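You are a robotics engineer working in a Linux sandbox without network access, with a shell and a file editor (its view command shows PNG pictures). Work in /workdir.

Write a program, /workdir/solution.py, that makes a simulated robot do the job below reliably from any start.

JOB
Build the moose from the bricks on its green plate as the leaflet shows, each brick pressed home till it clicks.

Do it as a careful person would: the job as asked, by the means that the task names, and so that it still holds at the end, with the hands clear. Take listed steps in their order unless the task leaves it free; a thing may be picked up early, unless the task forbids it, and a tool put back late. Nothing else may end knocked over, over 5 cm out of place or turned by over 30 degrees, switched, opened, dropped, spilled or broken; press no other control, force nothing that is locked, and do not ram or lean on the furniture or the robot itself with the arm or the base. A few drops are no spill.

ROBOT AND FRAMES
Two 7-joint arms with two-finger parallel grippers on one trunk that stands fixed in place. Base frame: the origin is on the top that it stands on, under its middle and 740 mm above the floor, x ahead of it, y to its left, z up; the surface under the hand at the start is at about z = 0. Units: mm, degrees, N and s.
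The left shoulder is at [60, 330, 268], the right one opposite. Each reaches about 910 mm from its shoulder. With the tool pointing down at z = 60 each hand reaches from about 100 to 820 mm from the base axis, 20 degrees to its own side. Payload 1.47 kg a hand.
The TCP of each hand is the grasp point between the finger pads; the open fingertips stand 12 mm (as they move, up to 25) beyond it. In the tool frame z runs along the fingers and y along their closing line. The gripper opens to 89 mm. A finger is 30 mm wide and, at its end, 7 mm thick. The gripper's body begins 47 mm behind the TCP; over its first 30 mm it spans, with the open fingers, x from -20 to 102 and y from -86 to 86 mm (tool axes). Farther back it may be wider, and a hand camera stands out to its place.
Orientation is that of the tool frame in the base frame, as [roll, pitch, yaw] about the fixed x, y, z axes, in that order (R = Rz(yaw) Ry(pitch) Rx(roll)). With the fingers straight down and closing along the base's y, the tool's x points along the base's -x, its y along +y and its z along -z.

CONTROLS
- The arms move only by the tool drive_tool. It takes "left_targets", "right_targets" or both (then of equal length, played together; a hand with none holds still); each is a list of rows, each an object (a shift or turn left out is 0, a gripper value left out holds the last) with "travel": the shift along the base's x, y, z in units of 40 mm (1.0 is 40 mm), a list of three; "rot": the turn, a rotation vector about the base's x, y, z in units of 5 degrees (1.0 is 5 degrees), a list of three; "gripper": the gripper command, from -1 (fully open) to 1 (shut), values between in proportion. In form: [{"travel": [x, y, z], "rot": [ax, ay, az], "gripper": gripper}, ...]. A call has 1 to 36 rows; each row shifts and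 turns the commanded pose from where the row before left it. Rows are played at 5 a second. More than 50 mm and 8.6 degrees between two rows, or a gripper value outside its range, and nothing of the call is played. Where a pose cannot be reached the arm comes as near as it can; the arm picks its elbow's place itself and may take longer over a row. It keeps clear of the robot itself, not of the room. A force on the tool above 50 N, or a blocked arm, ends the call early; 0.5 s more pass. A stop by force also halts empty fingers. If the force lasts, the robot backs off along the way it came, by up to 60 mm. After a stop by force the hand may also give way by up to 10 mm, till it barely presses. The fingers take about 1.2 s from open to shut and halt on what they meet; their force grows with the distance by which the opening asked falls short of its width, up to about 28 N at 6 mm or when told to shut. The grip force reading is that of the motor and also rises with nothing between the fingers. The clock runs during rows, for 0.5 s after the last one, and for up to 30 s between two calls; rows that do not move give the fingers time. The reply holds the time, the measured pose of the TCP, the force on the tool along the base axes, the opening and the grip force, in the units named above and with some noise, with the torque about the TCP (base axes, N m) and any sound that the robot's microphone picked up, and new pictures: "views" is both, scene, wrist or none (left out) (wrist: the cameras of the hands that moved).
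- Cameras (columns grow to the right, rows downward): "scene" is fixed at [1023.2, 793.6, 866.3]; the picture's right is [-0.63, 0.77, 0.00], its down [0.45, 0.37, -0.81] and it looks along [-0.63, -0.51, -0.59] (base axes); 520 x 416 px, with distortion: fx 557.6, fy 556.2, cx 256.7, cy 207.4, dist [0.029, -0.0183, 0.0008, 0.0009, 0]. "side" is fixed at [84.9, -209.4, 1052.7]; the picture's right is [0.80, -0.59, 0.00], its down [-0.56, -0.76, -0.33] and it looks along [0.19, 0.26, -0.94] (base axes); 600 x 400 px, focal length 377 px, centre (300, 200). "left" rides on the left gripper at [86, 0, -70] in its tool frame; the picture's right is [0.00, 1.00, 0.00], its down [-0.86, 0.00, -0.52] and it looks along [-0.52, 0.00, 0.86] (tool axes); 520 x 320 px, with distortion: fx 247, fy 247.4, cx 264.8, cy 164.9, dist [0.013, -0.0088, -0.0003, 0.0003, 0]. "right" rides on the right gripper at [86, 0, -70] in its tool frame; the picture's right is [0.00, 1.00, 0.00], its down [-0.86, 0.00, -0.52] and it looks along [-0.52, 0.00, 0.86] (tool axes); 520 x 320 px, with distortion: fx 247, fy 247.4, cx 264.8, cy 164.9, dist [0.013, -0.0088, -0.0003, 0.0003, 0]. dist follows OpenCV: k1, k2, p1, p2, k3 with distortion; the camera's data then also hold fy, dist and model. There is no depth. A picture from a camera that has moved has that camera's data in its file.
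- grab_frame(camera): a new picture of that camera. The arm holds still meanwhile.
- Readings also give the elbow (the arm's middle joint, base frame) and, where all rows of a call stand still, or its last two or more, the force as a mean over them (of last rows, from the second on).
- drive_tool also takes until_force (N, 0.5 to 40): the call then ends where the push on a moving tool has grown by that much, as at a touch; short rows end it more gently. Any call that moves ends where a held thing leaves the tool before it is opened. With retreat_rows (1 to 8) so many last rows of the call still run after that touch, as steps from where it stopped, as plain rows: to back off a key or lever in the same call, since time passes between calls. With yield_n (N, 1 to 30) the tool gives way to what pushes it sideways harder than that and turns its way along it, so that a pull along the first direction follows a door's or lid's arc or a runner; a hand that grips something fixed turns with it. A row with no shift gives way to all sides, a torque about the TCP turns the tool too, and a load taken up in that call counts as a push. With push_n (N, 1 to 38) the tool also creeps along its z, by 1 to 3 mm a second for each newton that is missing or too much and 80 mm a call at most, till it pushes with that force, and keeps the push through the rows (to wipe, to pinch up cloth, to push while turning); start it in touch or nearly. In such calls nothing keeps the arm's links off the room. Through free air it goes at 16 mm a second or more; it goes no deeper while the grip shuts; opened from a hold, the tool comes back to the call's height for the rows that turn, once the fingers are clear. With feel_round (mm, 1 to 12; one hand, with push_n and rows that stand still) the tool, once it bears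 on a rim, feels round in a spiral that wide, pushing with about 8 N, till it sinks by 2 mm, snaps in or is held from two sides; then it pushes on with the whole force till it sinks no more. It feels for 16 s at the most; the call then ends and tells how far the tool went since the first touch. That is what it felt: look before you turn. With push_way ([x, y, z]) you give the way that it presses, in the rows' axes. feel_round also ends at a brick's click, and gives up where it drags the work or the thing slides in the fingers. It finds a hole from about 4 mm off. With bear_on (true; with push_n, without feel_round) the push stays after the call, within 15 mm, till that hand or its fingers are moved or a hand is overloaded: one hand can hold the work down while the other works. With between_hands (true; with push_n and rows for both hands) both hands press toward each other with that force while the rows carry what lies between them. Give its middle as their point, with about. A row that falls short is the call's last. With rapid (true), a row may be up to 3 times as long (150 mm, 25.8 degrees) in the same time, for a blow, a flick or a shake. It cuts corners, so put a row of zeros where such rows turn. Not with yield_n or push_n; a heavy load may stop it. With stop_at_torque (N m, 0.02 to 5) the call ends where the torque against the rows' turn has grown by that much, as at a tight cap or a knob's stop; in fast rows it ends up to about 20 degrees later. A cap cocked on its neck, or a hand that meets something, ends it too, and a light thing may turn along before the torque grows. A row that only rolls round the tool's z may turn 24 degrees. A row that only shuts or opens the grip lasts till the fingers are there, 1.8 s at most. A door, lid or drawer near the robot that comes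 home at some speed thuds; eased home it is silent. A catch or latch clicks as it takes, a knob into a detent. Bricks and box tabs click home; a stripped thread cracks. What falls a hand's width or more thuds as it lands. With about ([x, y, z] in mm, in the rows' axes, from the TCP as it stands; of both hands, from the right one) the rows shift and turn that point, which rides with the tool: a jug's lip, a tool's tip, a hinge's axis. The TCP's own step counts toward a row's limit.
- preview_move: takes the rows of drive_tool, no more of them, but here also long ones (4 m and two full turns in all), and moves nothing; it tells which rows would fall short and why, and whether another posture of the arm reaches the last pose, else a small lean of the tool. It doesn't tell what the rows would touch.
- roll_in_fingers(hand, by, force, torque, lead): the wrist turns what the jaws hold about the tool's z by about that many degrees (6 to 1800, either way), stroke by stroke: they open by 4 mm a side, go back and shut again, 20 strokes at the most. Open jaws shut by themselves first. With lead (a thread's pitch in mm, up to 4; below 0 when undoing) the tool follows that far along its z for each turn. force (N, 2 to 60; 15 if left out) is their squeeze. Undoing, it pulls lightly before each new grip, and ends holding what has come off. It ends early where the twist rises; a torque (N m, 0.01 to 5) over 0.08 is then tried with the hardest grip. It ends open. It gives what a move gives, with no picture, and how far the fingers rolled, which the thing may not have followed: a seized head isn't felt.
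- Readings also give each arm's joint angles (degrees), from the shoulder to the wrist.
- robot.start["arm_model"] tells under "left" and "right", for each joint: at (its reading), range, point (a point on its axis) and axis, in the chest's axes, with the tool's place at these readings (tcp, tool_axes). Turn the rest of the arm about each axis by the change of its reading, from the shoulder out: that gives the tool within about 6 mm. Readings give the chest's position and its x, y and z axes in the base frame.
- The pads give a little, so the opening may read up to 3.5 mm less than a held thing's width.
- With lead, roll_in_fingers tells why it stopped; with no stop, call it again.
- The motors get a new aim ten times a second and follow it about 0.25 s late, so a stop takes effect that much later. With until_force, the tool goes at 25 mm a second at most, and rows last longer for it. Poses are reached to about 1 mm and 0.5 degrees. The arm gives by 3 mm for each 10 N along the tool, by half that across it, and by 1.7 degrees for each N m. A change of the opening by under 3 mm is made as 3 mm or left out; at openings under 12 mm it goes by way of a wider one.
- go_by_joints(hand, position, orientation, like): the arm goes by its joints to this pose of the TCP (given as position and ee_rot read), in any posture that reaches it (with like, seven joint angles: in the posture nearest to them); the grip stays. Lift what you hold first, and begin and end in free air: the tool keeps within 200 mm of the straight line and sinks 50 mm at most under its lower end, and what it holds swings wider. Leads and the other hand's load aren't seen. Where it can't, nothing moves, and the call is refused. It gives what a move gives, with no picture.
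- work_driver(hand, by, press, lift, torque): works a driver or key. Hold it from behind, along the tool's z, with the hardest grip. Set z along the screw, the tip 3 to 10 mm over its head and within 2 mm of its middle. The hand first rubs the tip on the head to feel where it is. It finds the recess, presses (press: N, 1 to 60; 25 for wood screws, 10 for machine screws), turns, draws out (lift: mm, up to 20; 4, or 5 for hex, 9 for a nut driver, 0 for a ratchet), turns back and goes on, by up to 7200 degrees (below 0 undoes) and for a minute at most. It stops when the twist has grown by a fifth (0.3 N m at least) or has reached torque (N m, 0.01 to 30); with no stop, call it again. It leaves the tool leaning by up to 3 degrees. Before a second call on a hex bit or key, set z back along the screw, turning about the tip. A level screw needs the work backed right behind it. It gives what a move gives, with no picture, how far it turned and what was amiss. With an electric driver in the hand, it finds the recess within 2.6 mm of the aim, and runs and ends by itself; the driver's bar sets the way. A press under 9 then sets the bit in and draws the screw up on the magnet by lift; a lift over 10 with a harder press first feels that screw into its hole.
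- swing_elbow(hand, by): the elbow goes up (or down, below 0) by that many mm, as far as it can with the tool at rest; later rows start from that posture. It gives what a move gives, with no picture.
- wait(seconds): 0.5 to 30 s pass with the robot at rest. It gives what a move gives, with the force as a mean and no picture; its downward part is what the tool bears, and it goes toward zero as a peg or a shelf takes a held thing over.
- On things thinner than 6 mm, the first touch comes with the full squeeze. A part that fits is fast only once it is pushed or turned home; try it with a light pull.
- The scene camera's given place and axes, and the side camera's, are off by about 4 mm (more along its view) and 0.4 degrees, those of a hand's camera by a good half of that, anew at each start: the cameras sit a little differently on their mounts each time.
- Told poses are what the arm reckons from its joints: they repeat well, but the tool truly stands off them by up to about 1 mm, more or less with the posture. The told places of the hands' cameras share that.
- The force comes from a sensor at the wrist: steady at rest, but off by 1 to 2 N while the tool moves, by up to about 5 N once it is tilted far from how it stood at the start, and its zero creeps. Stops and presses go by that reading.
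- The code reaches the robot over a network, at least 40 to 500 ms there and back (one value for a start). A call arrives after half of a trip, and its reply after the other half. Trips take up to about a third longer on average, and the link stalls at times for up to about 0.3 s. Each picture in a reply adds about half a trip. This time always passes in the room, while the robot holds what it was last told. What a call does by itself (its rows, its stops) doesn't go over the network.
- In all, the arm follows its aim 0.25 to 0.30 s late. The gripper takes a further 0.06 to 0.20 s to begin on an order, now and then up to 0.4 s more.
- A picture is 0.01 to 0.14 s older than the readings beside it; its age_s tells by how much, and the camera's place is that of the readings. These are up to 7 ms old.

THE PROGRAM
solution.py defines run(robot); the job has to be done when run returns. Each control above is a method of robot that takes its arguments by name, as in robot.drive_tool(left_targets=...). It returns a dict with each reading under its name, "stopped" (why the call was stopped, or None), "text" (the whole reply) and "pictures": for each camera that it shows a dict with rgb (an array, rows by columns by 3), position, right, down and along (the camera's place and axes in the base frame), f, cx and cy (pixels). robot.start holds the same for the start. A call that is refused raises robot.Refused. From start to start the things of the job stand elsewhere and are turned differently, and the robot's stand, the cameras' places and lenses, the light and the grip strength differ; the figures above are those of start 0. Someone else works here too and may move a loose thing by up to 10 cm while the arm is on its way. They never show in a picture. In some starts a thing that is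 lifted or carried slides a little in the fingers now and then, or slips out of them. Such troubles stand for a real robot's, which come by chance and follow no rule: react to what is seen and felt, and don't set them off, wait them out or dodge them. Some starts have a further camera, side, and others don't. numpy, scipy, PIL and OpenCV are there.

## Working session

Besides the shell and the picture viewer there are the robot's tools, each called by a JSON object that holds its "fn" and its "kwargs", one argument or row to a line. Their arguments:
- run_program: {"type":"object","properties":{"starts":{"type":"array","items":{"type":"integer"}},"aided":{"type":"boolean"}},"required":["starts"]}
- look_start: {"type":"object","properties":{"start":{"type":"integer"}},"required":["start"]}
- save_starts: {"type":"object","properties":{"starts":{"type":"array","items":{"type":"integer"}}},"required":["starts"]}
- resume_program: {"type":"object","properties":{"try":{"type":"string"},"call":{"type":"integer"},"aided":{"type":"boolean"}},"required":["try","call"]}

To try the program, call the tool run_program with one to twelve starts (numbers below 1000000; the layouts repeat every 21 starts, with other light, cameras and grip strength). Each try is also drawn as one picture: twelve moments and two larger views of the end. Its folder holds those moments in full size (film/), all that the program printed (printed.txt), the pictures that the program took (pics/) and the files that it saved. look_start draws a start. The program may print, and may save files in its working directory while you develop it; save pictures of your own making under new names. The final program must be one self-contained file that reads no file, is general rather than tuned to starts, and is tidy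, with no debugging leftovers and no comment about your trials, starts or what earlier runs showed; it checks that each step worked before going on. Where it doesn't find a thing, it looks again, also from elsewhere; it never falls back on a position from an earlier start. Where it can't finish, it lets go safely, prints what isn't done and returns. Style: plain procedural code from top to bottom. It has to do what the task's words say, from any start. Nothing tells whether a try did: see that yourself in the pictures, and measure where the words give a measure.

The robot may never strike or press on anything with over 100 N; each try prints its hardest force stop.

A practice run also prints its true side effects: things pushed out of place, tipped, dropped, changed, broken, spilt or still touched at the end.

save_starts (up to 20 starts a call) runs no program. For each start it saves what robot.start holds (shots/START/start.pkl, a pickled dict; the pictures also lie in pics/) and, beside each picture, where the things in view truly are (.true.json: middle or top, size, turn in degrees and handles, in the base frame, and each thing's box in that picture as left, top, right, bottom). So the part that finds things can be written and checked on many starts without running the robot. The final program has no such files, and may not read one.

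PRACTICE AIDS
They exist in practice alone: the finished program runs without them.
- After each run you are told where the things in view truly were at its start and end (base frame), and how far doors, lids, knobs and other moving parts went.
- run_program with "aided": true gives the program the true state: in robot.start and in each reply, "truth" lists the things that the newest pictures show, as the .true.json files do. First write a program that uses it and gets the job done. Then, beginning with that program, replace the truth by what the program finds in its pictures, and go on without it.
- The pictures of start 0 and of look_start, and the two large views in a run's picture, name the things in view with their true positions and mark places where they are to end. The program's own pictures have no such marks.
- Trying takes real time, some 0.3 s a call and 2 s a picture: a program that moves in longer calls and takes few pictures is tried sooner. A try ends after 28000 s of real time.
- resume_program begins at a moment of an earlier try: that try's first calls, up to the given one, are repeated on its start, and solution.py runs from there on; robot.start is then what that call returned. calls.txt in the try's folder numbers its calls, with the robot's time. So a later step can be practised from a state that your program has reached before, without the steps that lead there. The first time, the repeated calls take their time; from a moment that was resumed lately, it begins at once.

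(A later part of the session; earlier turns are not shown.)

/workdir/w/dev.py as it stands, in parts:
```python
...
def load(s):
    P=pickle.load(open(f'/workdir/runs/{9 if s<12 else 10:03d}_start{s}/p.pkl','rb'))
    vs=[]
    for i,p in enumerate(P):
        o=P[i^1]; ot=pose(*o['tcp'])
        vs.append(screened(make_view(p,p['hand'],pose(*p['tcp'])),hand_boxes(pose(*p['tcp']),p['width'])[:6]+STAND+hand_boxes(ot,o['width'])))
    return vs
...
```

```bash
cd /workdir/runs && head -100 020_start57/log.txt | cut -c1-230
```

```text
gauged (np.float64(123.01398413147257), np.float64(0.15795102912943387))
plate [ 197.3 -115.5 8.8] v35 err [0.7, -0.5, 0.1] -0.5 8 [[0.7, -3.2, 1.5, -0.1, -0.1, 0.2], [1.5, 1.5, -0.7, 0.1, -0.1, 0.2]]
  loose 0 [] missing []
0 grey 2x2 [329. 66. 9.] left -0.6 t 161.8 380
  seen [-0.6 -0.4 0. -0. -0. 0.3] 0.41 47 v36 err [0.1, -0.0, -0.3] 0.6 False ['2x2 46', '2x3 35']
  shut 31.5 20.8 [ 0. -0.1 0.2]
  load [ 0.6 -0. -0.6 -0. 1.1 0. ] 0.39
  model [ 0.4 -0.1 0.5 0. -0. -0.1] 0.43  v37 err [1.2, -0.6, 0.5] -0.5
  push 1.2/8 0.2/12 -0.4/16 CLICK at [-0.7 0.1] drift [0.3 0.9] [-2.3 3.4]
1 grey 2x2 [272. -16. 9.] left -1.3 t 196.6 434
  seen [-0.7 -0.2 0.1 -0. -0. 0.5] 0.35 40 v38 err [-0.1, -0.3, -0.2] 0.3 False ['2x2 40', '2x6 26']
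  load [ 0.1 0.4 -0.5 0. 0.3 0. ] 0.43
  model [-0.9 1.2 0.2 -0. 0. -0.3] 0.37  v39 err [0.2, -0.4, 0.7] 0.2
  push 1.4/5 -0.1/10 -0.2/16 -1.3/20 -2.2/24 -2.4/26r -2.6/25r -2.6/28r -2.6/28r -2.8/28r CLICK at [-0.3 -0.8] drift [1.1 0.4] [-2.8 3. ]
2 white 2x2 [458. 54. 9.] left -1.9 t 236.8 526
  seen [ 0.3 -1.3 -0. -0. 0. -6. ] -0.26 -29 v40 False []
  loose 16 [('2x2', [486, 123, 9], 1.0, 0.51)] missing []
2 white 2x2 [448. 303. 9.] left -2.4 t 260.5 551
  seen [-0.8 -0.2 -0.1 0. -0. 0.2] 0.45 51 v44 err [-0.1, 0.3, -0.4] -0.2 False ['2x2 51', 'slope 35']
  load [ 0.5 0.3 -0.7 -0. 1.2 0. ] 0.36
  model [ 0. 0.7 0.2 0.1 -0. -0.4] 0.40  v45 err [0.2, -0.7, 0.9] -0.2
  push -1.5/0 -2.8/4 -4.7/8 at [-1.2 0.6] drift [0.8 0.6] [-1.6 1.7]
  model [-1.7 1.2 -0.3 0.2 -0.1 0.7] 0.30  v46 err [0.5, -0.6, 0.6] 0.5
  push -1.3/-0 -4.5/-0 at [-0.2 -1.6] drift [1. 1.4] [0.1 0.1]
  model [ 0.3 0.2 0.1 0.1 -0.1 -0.1] 0.37  v47 err [0.7, -0.3, 0.7] 0.4
  push -0.5/1 -0.5/9 -0.6/14 -0.7/19 -0.7/26 -0.8/32 -0.9/32r -1.0/31r -1.1/34r -1.0/33r -0.8/32r -1.1/33 at [-0.4 -1.5] drift [2.8 0.4] [-0.1 1.5]
  model [ 0.1 0.1 -0.2 -0. 0.1 -0.8] 0.45  v48 err [0.8, -0.2, 0.4] -0.4
  push -0.1/2 -0.2/9 -0.3/15 -0.3/24 -0.4/30 -0.4/30r -0.3/33r -0.6/34r -0.6/32r -0.5/34r -0.5/33 at [-0.2 -0.6] drift [0. 1.6] [-5.1 3. ]
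  model [-1.6 -0.4 -0.2 0.2 -0.1 0.6] 0.28  v49 err [0.2, -0.6, 0.2] 1.2
  push -1.6/0 -4.5/0 at [-0.7 -0.7] drift [1.3 1.4] [ 0.1 -0.2]
  model [ 0.4 0.7 0.1 0. -0.1 -0.3] 0.37  v50 err [0.6, 0.0, 0.3] 0.9
  push -0.4/3 -0.4/8 -0.7/17 -0.7/22 -0.8/28 -0.7/33 -0.9/31r -0.7/31r -0.6/34r -0.7/34r -0.7/31r -0.7/33 at [ 0.5 -0.4] drift [1.5 1.4] [-2.4 2.2]
  model [-0.6 -0.5 -0.9 -0. -0.1 -0.5] 0.26  v53 err [-0.0, -0.5, -0.6] 0.4
   piece 2 0.38 False
   piece 1 0.33 False
   piece 0 0.27 False
3 brown 2x2 [424. 123. 9.] left -0.8 t 428.1 877
  seen [-0.3 -0.1 0. 0. 0. -0.2] 0.28 32 v54 err [0.6, 0.1, -0.3] -0.7 False ['2x2 32', 'slope 25']
  load [-0.1 0.5 -0.4 0. 0.9 0. ] 0.32
  model [ 0.3 -0. 0.7 -0.1 0.1 -0.5] 0.44  v55 err [0.3, -0.5, 0.1] -0.1
  push 4.3/12 4.2/20 3.5/22 2.4/22 2.1/26 at [0.4 0.4] drift [ 0.6 -0.2] [-2. 0.5]
  model [-0.1 -1.1 -0.2 -0.1 0. -0.1] 0.27  v56 err [0.2, -0.6, -0.1] -0.2
  push 4.4/13 4.3/17 4.3/23 4.3/30 at [-0.9 0.7] drift [-0.3 -0.6] [-3.8 2.4]
  model [-0.4 -1.3 -0.1 0.2 -0.1 1.3] 0.28  v57 err [-0.2, -0.9, -0.2] 1.1
  push -1.6/0 -4.0/2 at [-0.1 -0.9] drift [0.7 1.6] [0.3 0.6]
  model [ 0.3 0.5 0.4 0. -0.1 -0.2] 0.35  v58 err [0.1, -0.4, 0.2] 0.9
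  push -0.2/2 -0.3/10 -0.4/15 -0.5/23 -0.5/28 -0.4/31 -0.6/32r -0.8/32r -0.7/32r -0.6/35r -0.7/31r -0.7/33 at [-0.6 -0.7] drift [1.2 1. ] [-1.8 1.7]
  model [ 0.1 0.4 -0.3 -0.1 0.1 -0.8] 0.25  v59 err [0.2, -0.0, -0.1] 0.0
  push 4.5/11 4.4/19 4.4/24 4.4/30 at [-0.6 -0.3] drift [0. 0.5] [-3.6 4.6]
  model [-0.5 -1.1 -0. 0.2 -0.1 1. ] 0.30  v60 err [-0.3, -1.1, -0.2] 1.0
  push -0.8/0 -4.1/0 at [ 0.1 -1. ] drift [0. 1.7] [-0.1 0. ]
  model [ 0.3 0.7 -0.5 -0.1 -0. -0.8] 0.20  v63 err [0.0, -0.4, -0.7] 0.3
   piece 3 -0.17 False
   piece 2 0.39 False
   piece 1 0.32 False
   piece 0 -0.06 False
  model [-0.3 0.1 1. 0. -0.3 -0.1] 0.12 [ 0.12 -0.01 -0.04 -0.07 -0.11] v91 err [-0.3, -0.3, 0.3] 0.2
  sought [-0.3 0.1 1. 0. -0.3 -0.1] [ 0.12 -0.02 -0.04 -0.07 -0.01 -0.16 -0.13 -0.16 -0.08 -0.1 -0.15 -0.14] v91 err [-0.3, -0.3, 0.3] 0.2
  loose 15 [] missing [2, 4]
  model [-0. -0. 0.2 -0.1 -0.3 -0. ] 0.11 [ 0.11 -0.02 -0.05 -0.07 -0.12] v119 err [-0.3, -0.3, 0.5] 0.2
  sought [-0. -0. 0.2 -0.1 -0.3 -0. ] [ 0.11 -0.02 -0.04 -0.07 -0.01 -0.16 -0.14 -0.16 -0.08 -0.11 -0.15 -0.14] v119 err [-0.3, -0.3, 0.5] 0.2
  loose 15 [] missing [2, 4]
  model [ 0.2 -0.1 0.6 -0.1 -0.3 -0.2] 0.11 [ 0.11 -0.02 -0.05 -0.08 -0.12] v147 err [-0.1, -0.4, 1.1] 0.0
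  sought [ 0.2 -0.1 0.6 -0.1 -0.3 -0.2] [ 0.11 -0.02 -0.04 -0.07 -0.01 0. -0.16 -0.14 -0.09 -0.11 -0.14 -0.17] v147 err [-0.1, -0.4, 1.1] 0.0
  loose 15 [] missing [2, 4]
  model [-0. 0.1 0.1 -0. -0.1 0. ] 0.12 [ 0.12 -0.02 -0.04 -0.08 -0.11] v175 err [-0.2, -0.3, 1.1] 0.0
  sought [-0. 0.1 0.1 -0. -0.1 0. ] [ 0.12 -0.01 -0.04 -0.07 -0.01 -0.15 -0.14 -0.15 -0.09 -0.12 -0.13 -0.18] v175 err [-0.2, -0.3, 1.1] 0.0
  loose 15 [] missing [2, 4]
  model [ 0.1 -0.2 0.1 -0. -0. -0. ] 0.11 [ 0.11 -0.01 -0.05 -0.08 -0.11] v203 err [-0.1, -0.6, 1.3] 0.0
  sought [ 0.1 -0.2 0.1 -0. -0. -0. ] [ 0.11 -0.02 -0.04 -0.08 -0.01 -0.16 -0.13 -0.15 -0.08 -0.1 -0.15 -0.14] v203 err [-0.1, -0.6, 1.3] 0.0
  loose 15 [] missing [2, 4]
  model [-0.1 0. -0. -0. -0. -0. ] 0.11 [ 0.11 -0.02 -0.05 -0.07 -0.12] v231 err [-0.1, -0.5, 1.3] 0.0
  sought [-0.1 0. -0. -0. -0. -0. ] [ 0.11 -0.02 -0.04 -0.07 -0.01 -0.15 -0.14 -0.14 -0.08 -0.1 -0.15 -0.15] v231 err [-0.1, -0.5, 1.3] 0.0
  loose 15 [] missing [2, 4]
  model [-0.1 0.1 -0.2 -0. 0. -0. ] 0.11 [ 0.11 -0.02 -0.05 -0.08 -0.12] v259 err [-0.2, -0.4, 1.0] 0.0
  sought [-0.1 0.1 -0.2 -0. 0. -0. ] [ 0.11 -0.02 -0.05 -0.08 -0.01 -0.16 -0.14 -0.16 -0.09 -0.11 -0.15 -0.13] v259 err [-0.2, -0.4, 1.0] 0.0
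  loose 15 [] missing [2, 4]
  model [ 0. 0.1 0. -0.1 -0. 0. ] 0.11 [ 0.11 -0.03 -0.05 -0.08 -0.11] v287 err [-0.1, -0.4, 1.3] 0.0
  sought [ 0. 0.1 0. -0.1 -0. 0. ] [ 0.11 -0.02 -0.05 -0.08 -0.01 -0.16 -0.14 -0.16 -0.08 -0.11 -0.14 -0.17] v287 err [-0.1, -0.4, 1.3] 0.0
  loose 15 [] missing [2, 4]
  model [-0.4 -0. -0.8 0. 0.1 0.1] 0.10 [ 0.1 -0.02 -0.05 -0.08 -0.12] v315 err [-0.5, -0.6, 0.4] 0.1
  sought [-0.4 -0. -0.8 0. 0.1 0.1] [ 0.1 -0.02 -0.05 -0.08 -0.01 -0.16 -0.13 -0.17 -0.08 -0.11 -0.13 -0.15] v315 err [-0.5, -0.6, 0.4] 0.1
  loose 15 [] missing [2, 4]
  model [-0.1 0. 0. -0. -0. 0. ] 0.11 [ 0.11 -0.02 -0.04 -0.08 -0.12] v343 err [-0.2, -0.5, 1.3] 0.0
  sought [-0.1 0. 0. -0. -0. 0. ] [ 0.11 -0.02 -0.04 -0.08 -0.01 -0.16 -0.14 -0.16 -0.09 -0.11 -0.15 -0.14] v343 err [-0.2, -0.5, 1.3] 0.0
  loose 15 [] missing [2, 4]
  model [ 0.1 0.1 -0.2 0. 0. 0. ] 0.11 [ 0.11 -0.02 -0.05 -0.08 -0.12] v371 err [0.0, -0.5, 1.1] 0.0
  sought [ 0.1 0.1 -0.2 0. 0. 0. ] [ 0.11 -0.02 -0.04 -0.08 -0.01 -0.17 -0.14 -0.16 -0.09 -0.11 -0.15 -0.14] v371 err [0.0, -0.5, 1.1] 0.0
  loose 15 [] missing [2, 4]
  model [ 0. 0. 0.3 -0. -0.1 -0. ] 0.10 [ 0.1 -0.02 -0.05 -0.08 -0.12] v399 err [-0.1, -0.5, 1.6] -0.0
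  sought [ 0. 0. 0.3 -0. -0.1 -0. ] [ 0.1 -0.02 -0.04 -0.08 -0.01 -0.15 -0.14 -0.16 -0.09 -0.1 -0.15 -0.14] v399 err [-0.1, -0.5, 1.6] -0.0
  loose 15 [] missing [2, 4]
END built 2 joints 2 clock 1725.4 real 2539 cpu 431 MB 290
```

```bash
cd /workdir/runs && grep -nE "^[0-9]+ |sought|pop|LOST|stopped|missed|thud" 020_start74/log.txt | cut -c1-200; python3 - <<'EOF'
import json,glob
for s in range(21):
    for f in glob.glob(f'/workdir/shots/{s}/pics/*scene*.true.json'):
        T=json.load(open(f))['things']
        p=[t for t in T if 'base plate' in t['name']]; m=[t for t in T if 'mat' in t['name']]
        print(s,[(t['centre'],t['yaw'],t['tilt']) for t in p],[(t['name'],t['centre'],t.get('size')) for t in m])
EOF
```

```text
6:0 grey 2x2 [ 87. -153. 0.] right 0.6 t 137.8 362
8:  missed right [-1.2 -0.3 44.7 -0.3 0. 0.1] ["right hand out of reach, approached as far as the arm can: row 1 (row 1: the arm would meet the robot's body; short by 44.0 mm and 0.0 degrees)"]
10:0 grey 2x2 [ 61. 223. 0.] None t 165.0 398
14:0 grey 2x2 [390. 171. 9.] left -1.8 t 201.8 439
20:0 grey 2x2 [ 87. -153. 0.] right 1.7 t 233.4 469
22:  missed right [ 0.3 -0.4 46.9 -0. -0.2 0.4] ["right hand out of reach, approached as far as the arm can: row 1 (row 1: the arm would meet the robot's body; short by 23.0 mm and 0.0 degrees)"]
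29:0 grey 2x2 [ 87. -153. 0.] None t 283.4 519
33:0 grey 2x2 [ 360. -161. 9.] right -1.7 t 318.1 558
39:1 grey 2x2 [394. 177. 9.] left -1.8 t 347.3 607
44:2 white 2x2 [ 314. -232. 9.] right -0.8 t 374.9 654
49:3 brown 2x2 [389. -27. 9.] right -2.2 t 400.9 706
54:4 brown 2x2 [ 198. -225. 9.] right 0.0 t 421.7 746
56:  missed right [ 0.2 0.1 41.8 -0. -0.2 0.3] ["right hand out of reach, approached as far as the arm can: row 1 (row 1: the arm would meet the robot's body; short by 42.0 mm and 0.0 degrees)"]
58:4 brown 2x2 [261. 272. 9.] left -0.3 t 453.6 781
63:5 white 2x2 [346. 246. 9.] left -1.8 t 478.3 828
68:6 brown 2x6 [85. 32. 0.] None t 499.4 874
80:6 brown 2x6 [391. 247. 9.] left -2.1 t 539.2 932
83:6 brown 2x6 [390. 242. 9.] left -1.4 t 560.8 964
87:  sought [13. 26.3 0.1 -0. 0. -2.1] [-0.15 -0.16 -0.18 -0.21] v72
89:  sought [ 70. 13.3 0.1 0. -0. -29.7] [-0.21 -0.2 -0.21 -0.2 0.26 -0.03 -0.04 -0.04 0.06 -0.05 -0.06 -0.06] v75 err [0.8, 0.1, 0.4] -0.4
96:6 brown 2x6 [391. 246. 9.] left -2.6 t 622.0 1050
101:7 yellow 2x2 [21. 91. 0.] right 1.2 t 649.8 1101
108:8 brown 2x3 [345. 245. 9.] left -1.8 t 706.7 1184
113:9 brown 2x4 [ 218. -381. 9.] None t 731.8 1233
116:9 brown 2x4 [ 270. -161. 9.] right -1.1 t 758.5 1271
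121:10 brown slope [312. 354. 9.] left -0.4 t 793.1 1333
126:11 brown 2x4 [ 387. -246. 9.] right -1.3 t 822.4 1379
131:12 brown 2x2 [ 198. -225. 9.] right 0.1 t 849.0 1432
133:  missed right [ 0.7 0.2 45.9 -0.2 0.2 0.6] ["right hand out of reach, approached as far as the arm can: row 1 (row 1: the arm would meet the robot's body; short by 46.0 mm and 0.0 degrees)"]
137:12 brown 2x2 [ 198. -225. 9.] right 0.6 t 884.3 1476
139:  missed right [-0.1 -0.9 46.2 -0.2 -0.2 0.5] ["right hand out of reach, approached as far as the arm can: row 1 (row 1: the arm would meet the robot's body; short by 23.0 mm and 0.0 degrees)"]
143:12 brown 2x2 [ 198. -225. 9.] right 0.6 t 921.2 1519
145:  missed right [ 0. -0.1 42.1 -0.1 -0.1 0.2] ["right hand out of reach, approached as far as the arm can: row 1 (row 1: the arm would meet the robot's body; short by 19.0 mm and 0.0 degrees)"]
151:12 brown 2x2 [ 198. -225. 9.] None t 960.7 1575
154:12 brown 2x2 [ 345. -175. 9.] right -2.0 t 981.5 1606
160:13 black long slope [ 332. -408. 9.] right -1.6 t 1009.6 1652
165:14 beige flat [ 276. -303. 9.] right -0.3 t 1038.6 1701
174:15 beige slope [ 27. -189. 0.] None t 1078.4 1773
177:15 beige slope [ 314. -160. 9.] right -0.4 t 1110.1 1808
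191:16 beige slope [345. 245. 9.] left -2.2 t 1200.9 1936
199:   ['heard: pop']
203:16 beige slope [345. 246. 9.] right 2.4 t 1250.3 2012
207:   ['heard: pop']
211:16 beige slope [345. 245. 9.] left -1.3 t 1303.1 2079
216:   ['heard: pop']
219:16 beige slope [345. 245. 9.] right 3.3 t 1349.4 2138
231:17 beige round [159. 86. 9.] right -1.2 t 1408.7 2224
240:18 beige round [153. 423. 0.] None t 1445.3 2298
243:18 beige round [344. 230. 9.] left -2.5 t 1471.3 2325
255:   ['heard: pop']
259:18 beige round [345. 229. 9.] left -2.5 t 1522.4 2407
272:   ['heard: pop']
0 [([164.0, -139.0, 12.0], 114.0, 5)] []
1 [([298.0, -123.0, 14.0], 91.0, 0)] []
2 [([302.0, 25.0, 14.0], 93.0, 0)] []
3 [([348.0, 127.0, 14.0], 91.0, 0)] []
4 [([318.0, 68.0, 14.0], 169.0, 0)] []
5 [([310.0, -84.0, 14.0], -178.0, 0)] []
6 [([347.0, -143.0, 14.0], 91.0, 0)] []
7 [([348.0, 27.0, 14.0], 91.0, 0)] []
8 [([348.0, -23.0, 14.0], 91.0, 0)] []
9 [([348.0, -73.0, 14.0], 91.0, 0)] []
10 [([298.0, -23.0, 14.0], 91.0, 0)] []
11 [([270.0, 21.0, 14.0], -69.0, 0)] []
12 [([348.0, -23.0, 14.0], 91.0, 0)] []
13 [([348.0, -73.0, 14.0], 91.0, 0)] []
14 [([348.0, 27.0, 14.0], 91.0, 0)] []
15 [([196.0, -115.0, 14.0], -173.0, 6)] []
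16 [([298.0, -223.0, 14.0], 91.0, 0)] []
17 [([348.0, 127.0, 14.0], 91.0, 0)] []
18 [([325.0, -49.0, 14.0], 110.0, 0)] []
19 [([321.0, -92.0, 14.0], -135.0, 0)] []
20 [([299.0, 37.0, 14.0], -176.0, 0)] []
```

View /workdir/runs/020_start57/film.png

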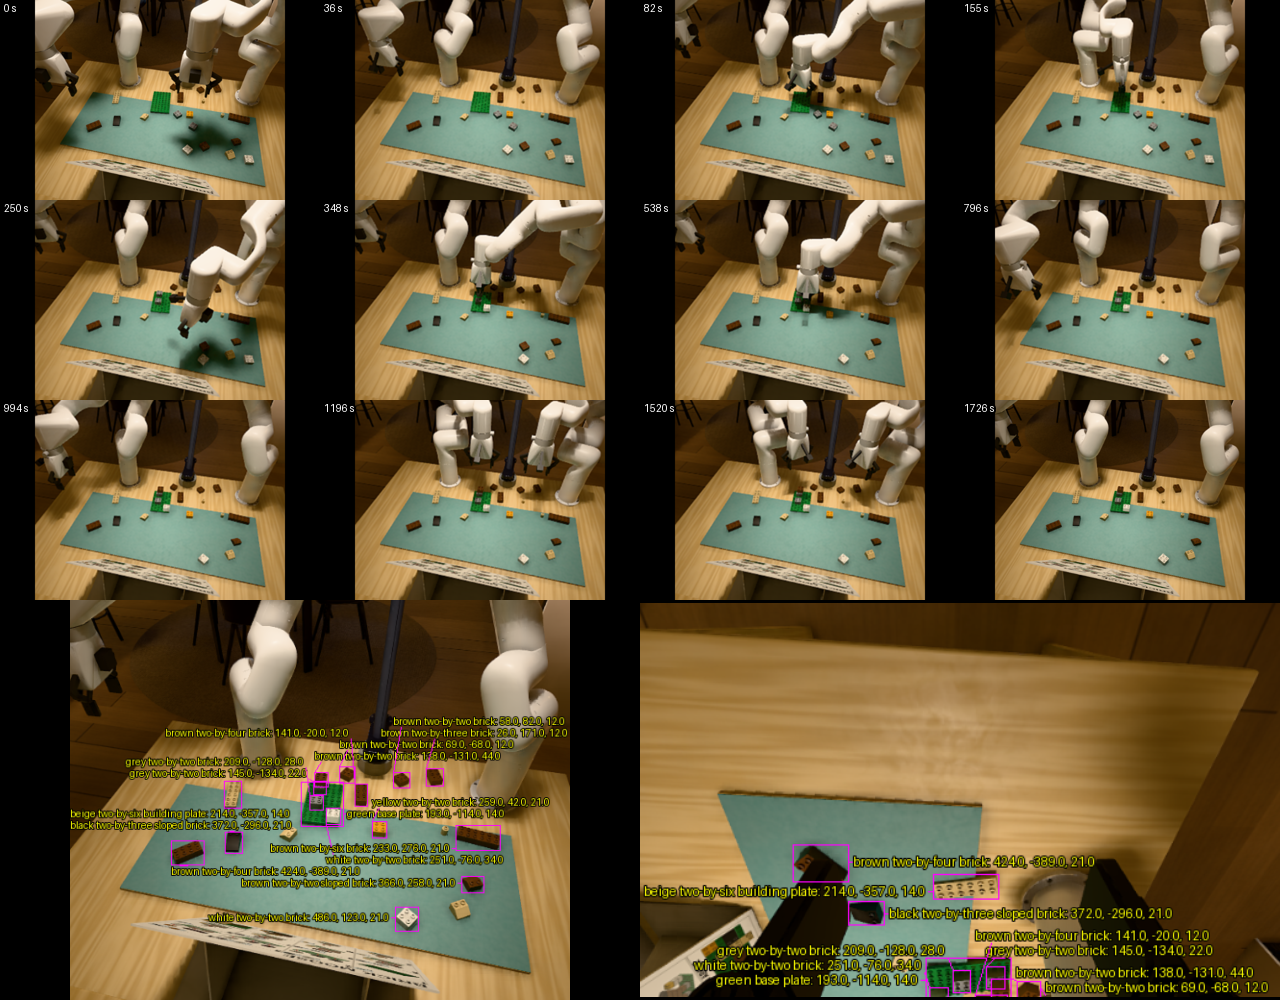

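```bash
cd /workdir/runs && sed -n 68,96p 020_start74/log.txt | cut -c1-200; grep -n "" 020_start60/calls.txt | awk -F'[ :]+' '1' | grep -E " 8[3-6][0-9]\.[0-9]" | cut -c1-220 | head -30; ls 020_start60/film
```

```text
6 brown 2x6 [85. 32. 0.] None t 499.4 874
   no r [511 87 31 3 -30 0 0] 0 row 14: meet the other arm; short by 38.0 mm and 2.0 de
   no r [509 83 31 -11 -29 9 0] 11 row 14: meet the other arm; short by 27.0 mm and 1.0 de
   no r [457 87 30 4 -15 0 0] 0 row 12: meet the other arm; short by 36.0 mm and 2.0 de
   no r [456 85 30 -12 -14 5 0] 11 row 12: meet the other arm; short by 9.0 mm and 0.0 deg
   no r [473 83 31 -10 -29 9 0] 11 row 14: meet the other arm; short by 37.0 mm and 2.0 de
   no l [194 -72 31 -35 -29 9 0] 11 row 9: joint 2, 4 at its end (1 is at the shoulder); short by 23.0 mm
   no r [454 89 30 19 -14 -5 0] 11 row 11: meet the other arm; short by 9.0 mm and 1.0 deg
   no l [181 -82 31 -7 -30 0 0] 0 row 8: joint 2, 4 at its end (1 is at the shoulder); short by 36.0 mm
  move 2x6 left [211 -78 30 151 -14 5 0] 11 [411. 282. 39.] 506.2
  seen [ 0.7 -0.8 -0.3 -0.1 -0. 0.2] 0.51 129 v66 err [-0.0, -1.3, -0.6] -0.4 False ['2x6 129', '2x4 89']
  unwind left [89.6, -49.3, -89.9, 141.4, -44.1, 57.2, 93.9]
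6 brown 2x6 [391. 247. 9.] left -2.1 t 539.2 932
  seen [-0.5 -4.1 -0.2 0. 0. -0.2] 0.34 83 v67 err [1.2, 0.6, -0.5] -0.2 False ['2x6 104', '2x4 71']
  loose 12 [('2x6', [390, 242, 9], 1.0, 0.37), ('flat', [386, 144, 9], 1.0, 0.13), ('flat', [325, 78, 9], 1.0, 0.14)] missing []
6 brown 2x6 [390. 242. 9.] left -1.4 t 560.8 964
  seen [-0.1 0.4 -0.1 0.1 -0. -0.1] 0.45 113 v71 err [1.0, 0.6, -0.4] -0.3 True []
  load [ 0.6 0.2 -0.3 0.1 -0.1 0. ] 0.45
  model [ 0.7 0.5 -0.1 0. -0. -2.3] -0.22 [-0.22 -0.25 -0.27 -0.25 -0.22] v72
  sought [13. 26.3 0.1 -0. 0. -2.1] [-0.15 -0.16 -0.18 -0.21] v72
  model [ 0.4 0.4 -1. 0. -0. -0.4] -0.22 [-0.22 -0.22 -0.25 -0.23 -0.25] v75
  sought [ 70. 13.3 0.1 0. -0. -29.7] [-0.21 -0.2 -0.21 -0.2 0.26 -0.03 -0.04 -0.04 0.06 -0.05 -0.06 -0.06] v75 err [0.8, 0.1, 0.4] -0.4
   piece 5 0.24 False
   piece 4 0.45 False
   piece 3 0.45 False
   piece 2 0.13 True
   piece 1 0.47 True
   piece 0 0.48 True
6 brown 2x6 [391. 246. 9.] left -2.6 t 622.0 1050
454:454 831.7 s drive_tool
455:455 833.0 s go_by_joints
456:456 833.4 s preview_move
457:457 833.8 s preview_move
458:458 837.7 s drive_tool
459:459 838.8 s drive_tool
460:460 840.5 s drive_tool
461:461 842.4 s drive_tool
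462:462 844.7 s drive_tool
463:463 846.0 s drive_tool
464:464 846.5 s preview_move
465:465 851.0 s drive_tool
466:466 852.0 s drive_tool
467:467 853.5 s drive_tool
468:468 855.0 s drive_tool
469:469 856.5 s drive_tool
470:470 856.9 s preview_move
471:471 858.9 s drive_tool
472:472 859.3 s preview_move
473:473 863.9 s drive_tool
474:474 865.0 s go_by_joints
475:475 868.2 s go_by_joints
00_0s.png
01_41s.png
02_80s.png
03_171s.png
04_248s.png
05_345s.png
06_480s.png
07_658s.png
08_857s.png
09_1057s.png
10_1242s.png
11_1410s.png
```

View /workdir/runs/020_start60/film.png

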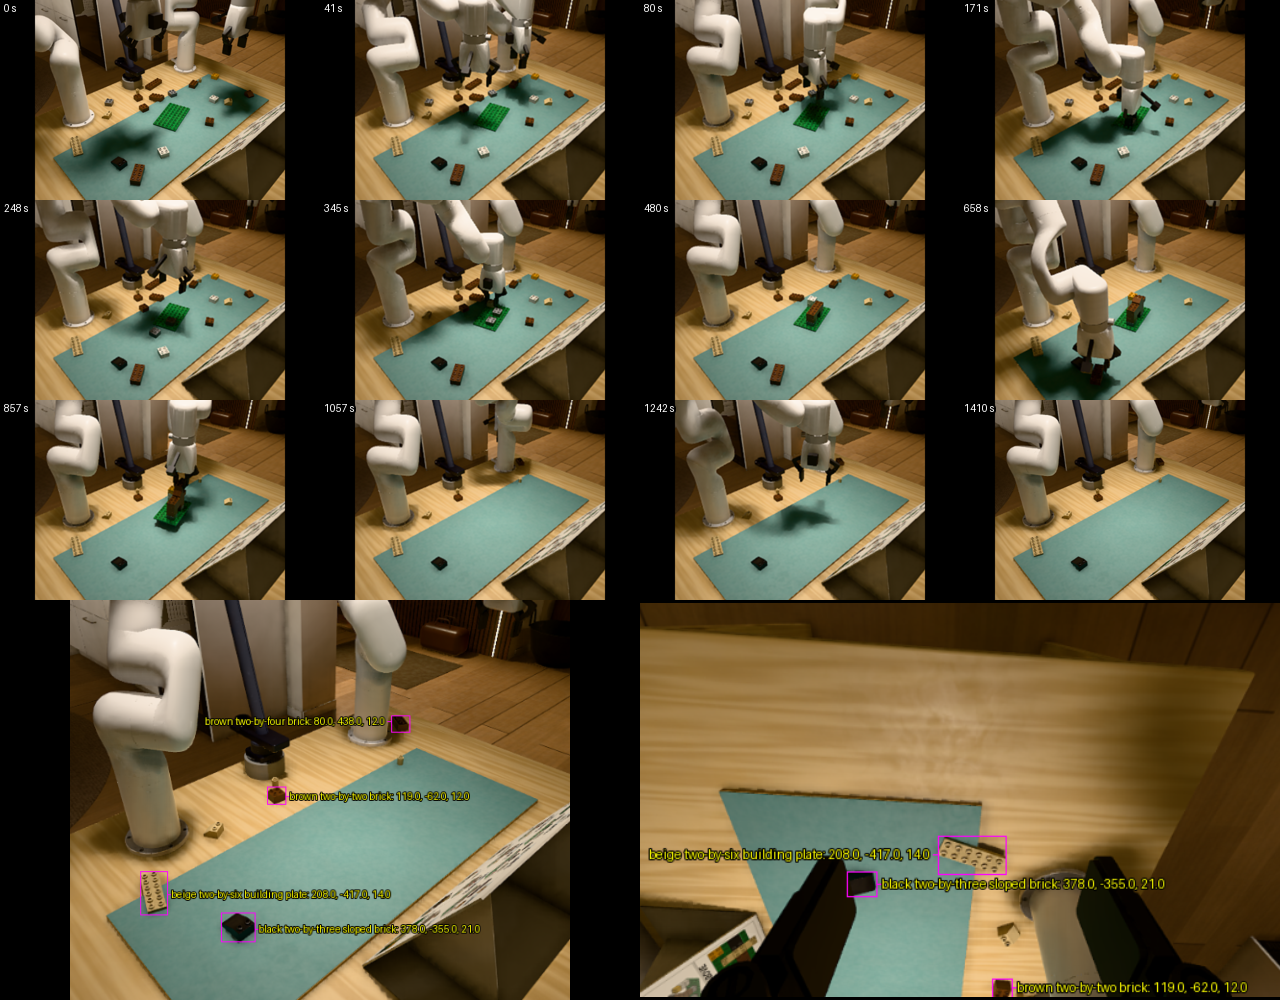

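```bash
cd /workdir/runs && awk '/^13 black/{p=1} p' 020_start67/log.txt | grep -vE "^   no |bearing" | head -64 | cut -c1-210
```

```text
13 black long slope [ 376. -309. 9.] right 0.4 t 643.9 1192
  seen [ 0.3 -0.4 -0.1 -0. 0. -0.2] 0.14 14 v65 err [0.3, 0.1, -0.4] -0.1 False ['long slope 14', 'slope 13']
  load [-2.2 0.2 -0.6 -0. -3.5 0. ] [ 0.01 -0.35 -0.1 -0.35 -0.38 -0.23 -0.28 -0.19]
  model [-2.2 -0.8 0.2 -0.1 0.1 0.1] 0.33  v66 err [-1.0, 0.1, 0.5] 0.5
  push 3.8/9 1.1/10 0.7/16 CLICK at [-0.1 0. ] drift [-0.1 -0.3] [-1.3 -1.1]
14 beige flat [ 300. -380. 9.] right -0.4 t 679.1 1251
  seen [ 0.1 -0.4 0.1 0. 0. -0.3] 0.41 101 v67 err [-0.1, 0.3, 0.4] -0.4 False ['flat 101', '2x6 84']
  load [-0.1 -0.3 -0.6 -0. 0. 0.1] 0.36
  model [1.9 0.1 0.7 0.1 0. 0.5] 0.10 [ 0.12 -0.06 -0.08 -0.14 -0.16] v68 err [-1.1, 1.2, 1.0] 0.0
  sought [ 1.9 0.1 0.7 0.1 -0. 0.5] [ 0.11 -0.06 -0.13 -0.06] v68 err [-1.1, 1.2, 1.0] 0.0
  model [ 2. 0.2 -0. 0.1 -0. 0.1] 0.08 [ 0.08 -0.09 -0.05 -0.15 -0.14] v71 err [-1.0, 1.3, 0.3] -0.4
  sought [ 2. 0.2 -0.2 0.1 0. 0.1] [ 0.08 -0.05 -0.08 -0.13 0.08 -0.05 -0.08 -0.14 -0.14 -0.16 -0.17 -0.17] v71 err [-1.0, 1.3, 0.1] -0.4
14 beige flat [360. 260. 9.] left -0.4 t 750.8 1361
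  seen [ 0.5 -0.2 0.1 -0. 0. 0.3] 0.52 127 v72 err [-0.7, 0.6, 0.4] 0.3 False ['flat 127', '2x6 63']
  load [-0.1 0.2 0.1 0. -0.1 -0. ] 0.49
  model [ 2.5 -0.2 0.4 -0.1 0.1 -0. ] 0.31  v73 err [-0.5, 0.9, 0.7] -0.5
  push 2.7/9 2.1/13 at [ 0. -0.5] drift [0.3 0.4] [0.1 2.8]
  model [-3.8 0.6 0.7 -0.1 0.2 0.1] 0.33  v74 err [-0.3, 0.5, 1.0] -0.4
  push 1.8/6 -0.1/8 CLICK at [0. 0.7] drift [-0.5 0.1] [-0.8 1.6]
15 beige slope [ 229. -328. 9.] None t 796.2 1437
  move slope right [212 -9 39 -31 9 12 0] 0 [ 345. -115. 39.] 803.0
  seen [-0.3 -0.1 -0.1 -0. -0. -0.7] 0.34 31 v75 False ['slope 43', 'slope 32']
  loose 3 [('slope', [229, -329, 9], 1.0, 0.34)] missing []
15 beige slope [ 229. -329. 9.] None t 825.2 1477
  move slope right [217 -9 39 -30 9 12 0] 0 [ 351. -115. 39.] 825.2
  seen [-0.3 -0. -0. -0. -0. -0.3] 0.33 30 v79 True []
15 beige slope [ 345. -115. 9.] left 0.0 t 869.5 1524
  seen [ 0.9 0.2 0.2 0. -0. 0.2] 0.52 49 v80 False ['slope 50', '2x2 35']
  load [ 0.3 0.1 0.1 -0. 0.8 0. ] [ 0.29 0.18 -0.06 0.17 -0.38 -0.17 0.12 0.15]
  model [ 0.5 -0.3 0.5 -0. 0.1 -0.1] 0.40  v81 err [-0.8, 0.1, 0.8] 0.5
  push 4.4/4 4.3/6 4.3/6 at [ 2.2 -0.6] drift [0.5 0. ] [ 0.4 -0.1]
  load [ 0.1 0.1 -0.3 -0. 0.2 0. ] [ 0.28 0.09 0.03 -0.16 -0.33 -0.21 0.11 0.07]
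  model [-0.1 -0. 0.4 -0.1 0.2 0. ] 0.38  v82 err [-0.9, 0.2, 0.7] 0.5
  push 3.6/3 3.6/6 at [ 0.2 -0.6] drift [ 0.6 -0.5] [ 0.1 -0.2]
  load [ 0.1 -0.1 0.2 0. 1.6 -0. ] 0.31
  model [ 0.3 -0.2 0.3 0. 0.2 0.1] 0.38  v83 err [-0.6, -0.1, 0.6] -0.4
  push 4.4/6 at [ 0.6 -0.5] drift [ 0.1 -0.4] [-1.3 1.1]
  load [ 0.1 -0.1 -0.1 -0. 0.7 0. ] 0.31
  model [ 0.1 1.3 0.3 -0. 0.2 0.1] 0.38  v84 err [-0.6, 0.2, 0.6] -0.3
   ['heard: pop']
  push 3.4/3 3.1/5 3.1/5 POP at [ 0.2 -0.6] drift [ 0.6 -0.1] [ 0.5 -0.4]
  model [-0.3 -0.4 0.4 0.1 0.1 -0.3] 0.34  v85 err [-0.9, -0.3, 0.7] 0.4
  push 0.2/3(0.08) CLICK at [-0.3 0.3] drift [-0.3 0.3] [-0.6 0. ]
  move slope left [373 31 33 14 -13 0 0] 0 [345. 245. 37.] 933.5
  seen [-2.9 -2.7 -1.4 -5.1 5.6 -1.8] 0.48 45 v86 False ['slope 52', 'slope 52']
16 beige slope [345. 245. 9.] left 0.2 t 961.1 1676
  seen [ 1.3 -1.2 0.1 -0. -0. -0.3] 0.53 51 v87 False ['slope 51', '2x2 39']
  load [ 0.1 0. 0.1 0. 1. -0. ] [ 0.27 0.15 -0.02 0.11 -0.36 -0.16 0.12 0.11]
  model [ 0.3 -0.4 -0.1 0.2 0.1 0.1] 0.36  v88 err [-0.7, -0.7, 0.2] 0.5
  push 4.4/6 4.4/4 4.4/7 at [ 2.7 -0.2] drift [-0.6 -0.4] [-2.3 -0.1]
  load [-0.1 0.1 0. 0. 1.1 -0. ] [ 0.27 0.13 0.15 0.11 -0.29 -0.35 0.11 0.11]
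  model [ 0.3 0.4 0.1 0.6 -0. -0.1] 0.29  v89 err [-0.4, -0.3, 0.4] 0.5
  push 4.1/4 4.0/7 at [0.4 0.1] drift [0.3 0.4] [-0.9 1. ]
  load [-0. -0.1 -0.1 0. 1.1 -0. ] [ 0.3 0.16 0.18 0.11 -0.35 -0.39 0.14 0.14]
  model [-0.1 -0. 0.5 0.6 0.1 0. ] 0.31  v90 err [-0.5, -0.3, 0.8] 0.5
  push 4.0/5 4.0/8 at [ 0.5 -0.3] drift [-0.3 0.4] [-2. 1.3]
  load [ 0.5 0.1 -0.2 0. 1. -0. ] [ 0.29 0.18 0.16 0.13 -0.34 -0.35 0.13 0.14]
  model [0.2 0. 0.1 0.7 0. 0. ] 0.29  v91 err [-0.3, -0.3, 0.4] 0.6
  push 4.1/5 4.1/5 4.1/8 at [ 0.3 -0.1] drift [0. 0.5] [-1.7 1.4]
  load [ 0.3 -0.4 0. -0. 0.9 -0. ] 0.30
  model [-0.3 -0.3 0.3 0.6 0. 0. ] 0.30  v92 err [-0.7, -0.6, 0.6] 0.6
  push 3.9/5 3.9/7 at [ 0.5 -0.1] drift [ 0. -0.5] [-2.1 -0.7]
  load [ 0.2 0.1 -0.1 0. 1. -0. ] 0.30
  model [-0.1 0.3 0.3 0.6 0.1 0. ] 0.30  v93 err [-0.8, -0.3, 0.6] 0.6
```

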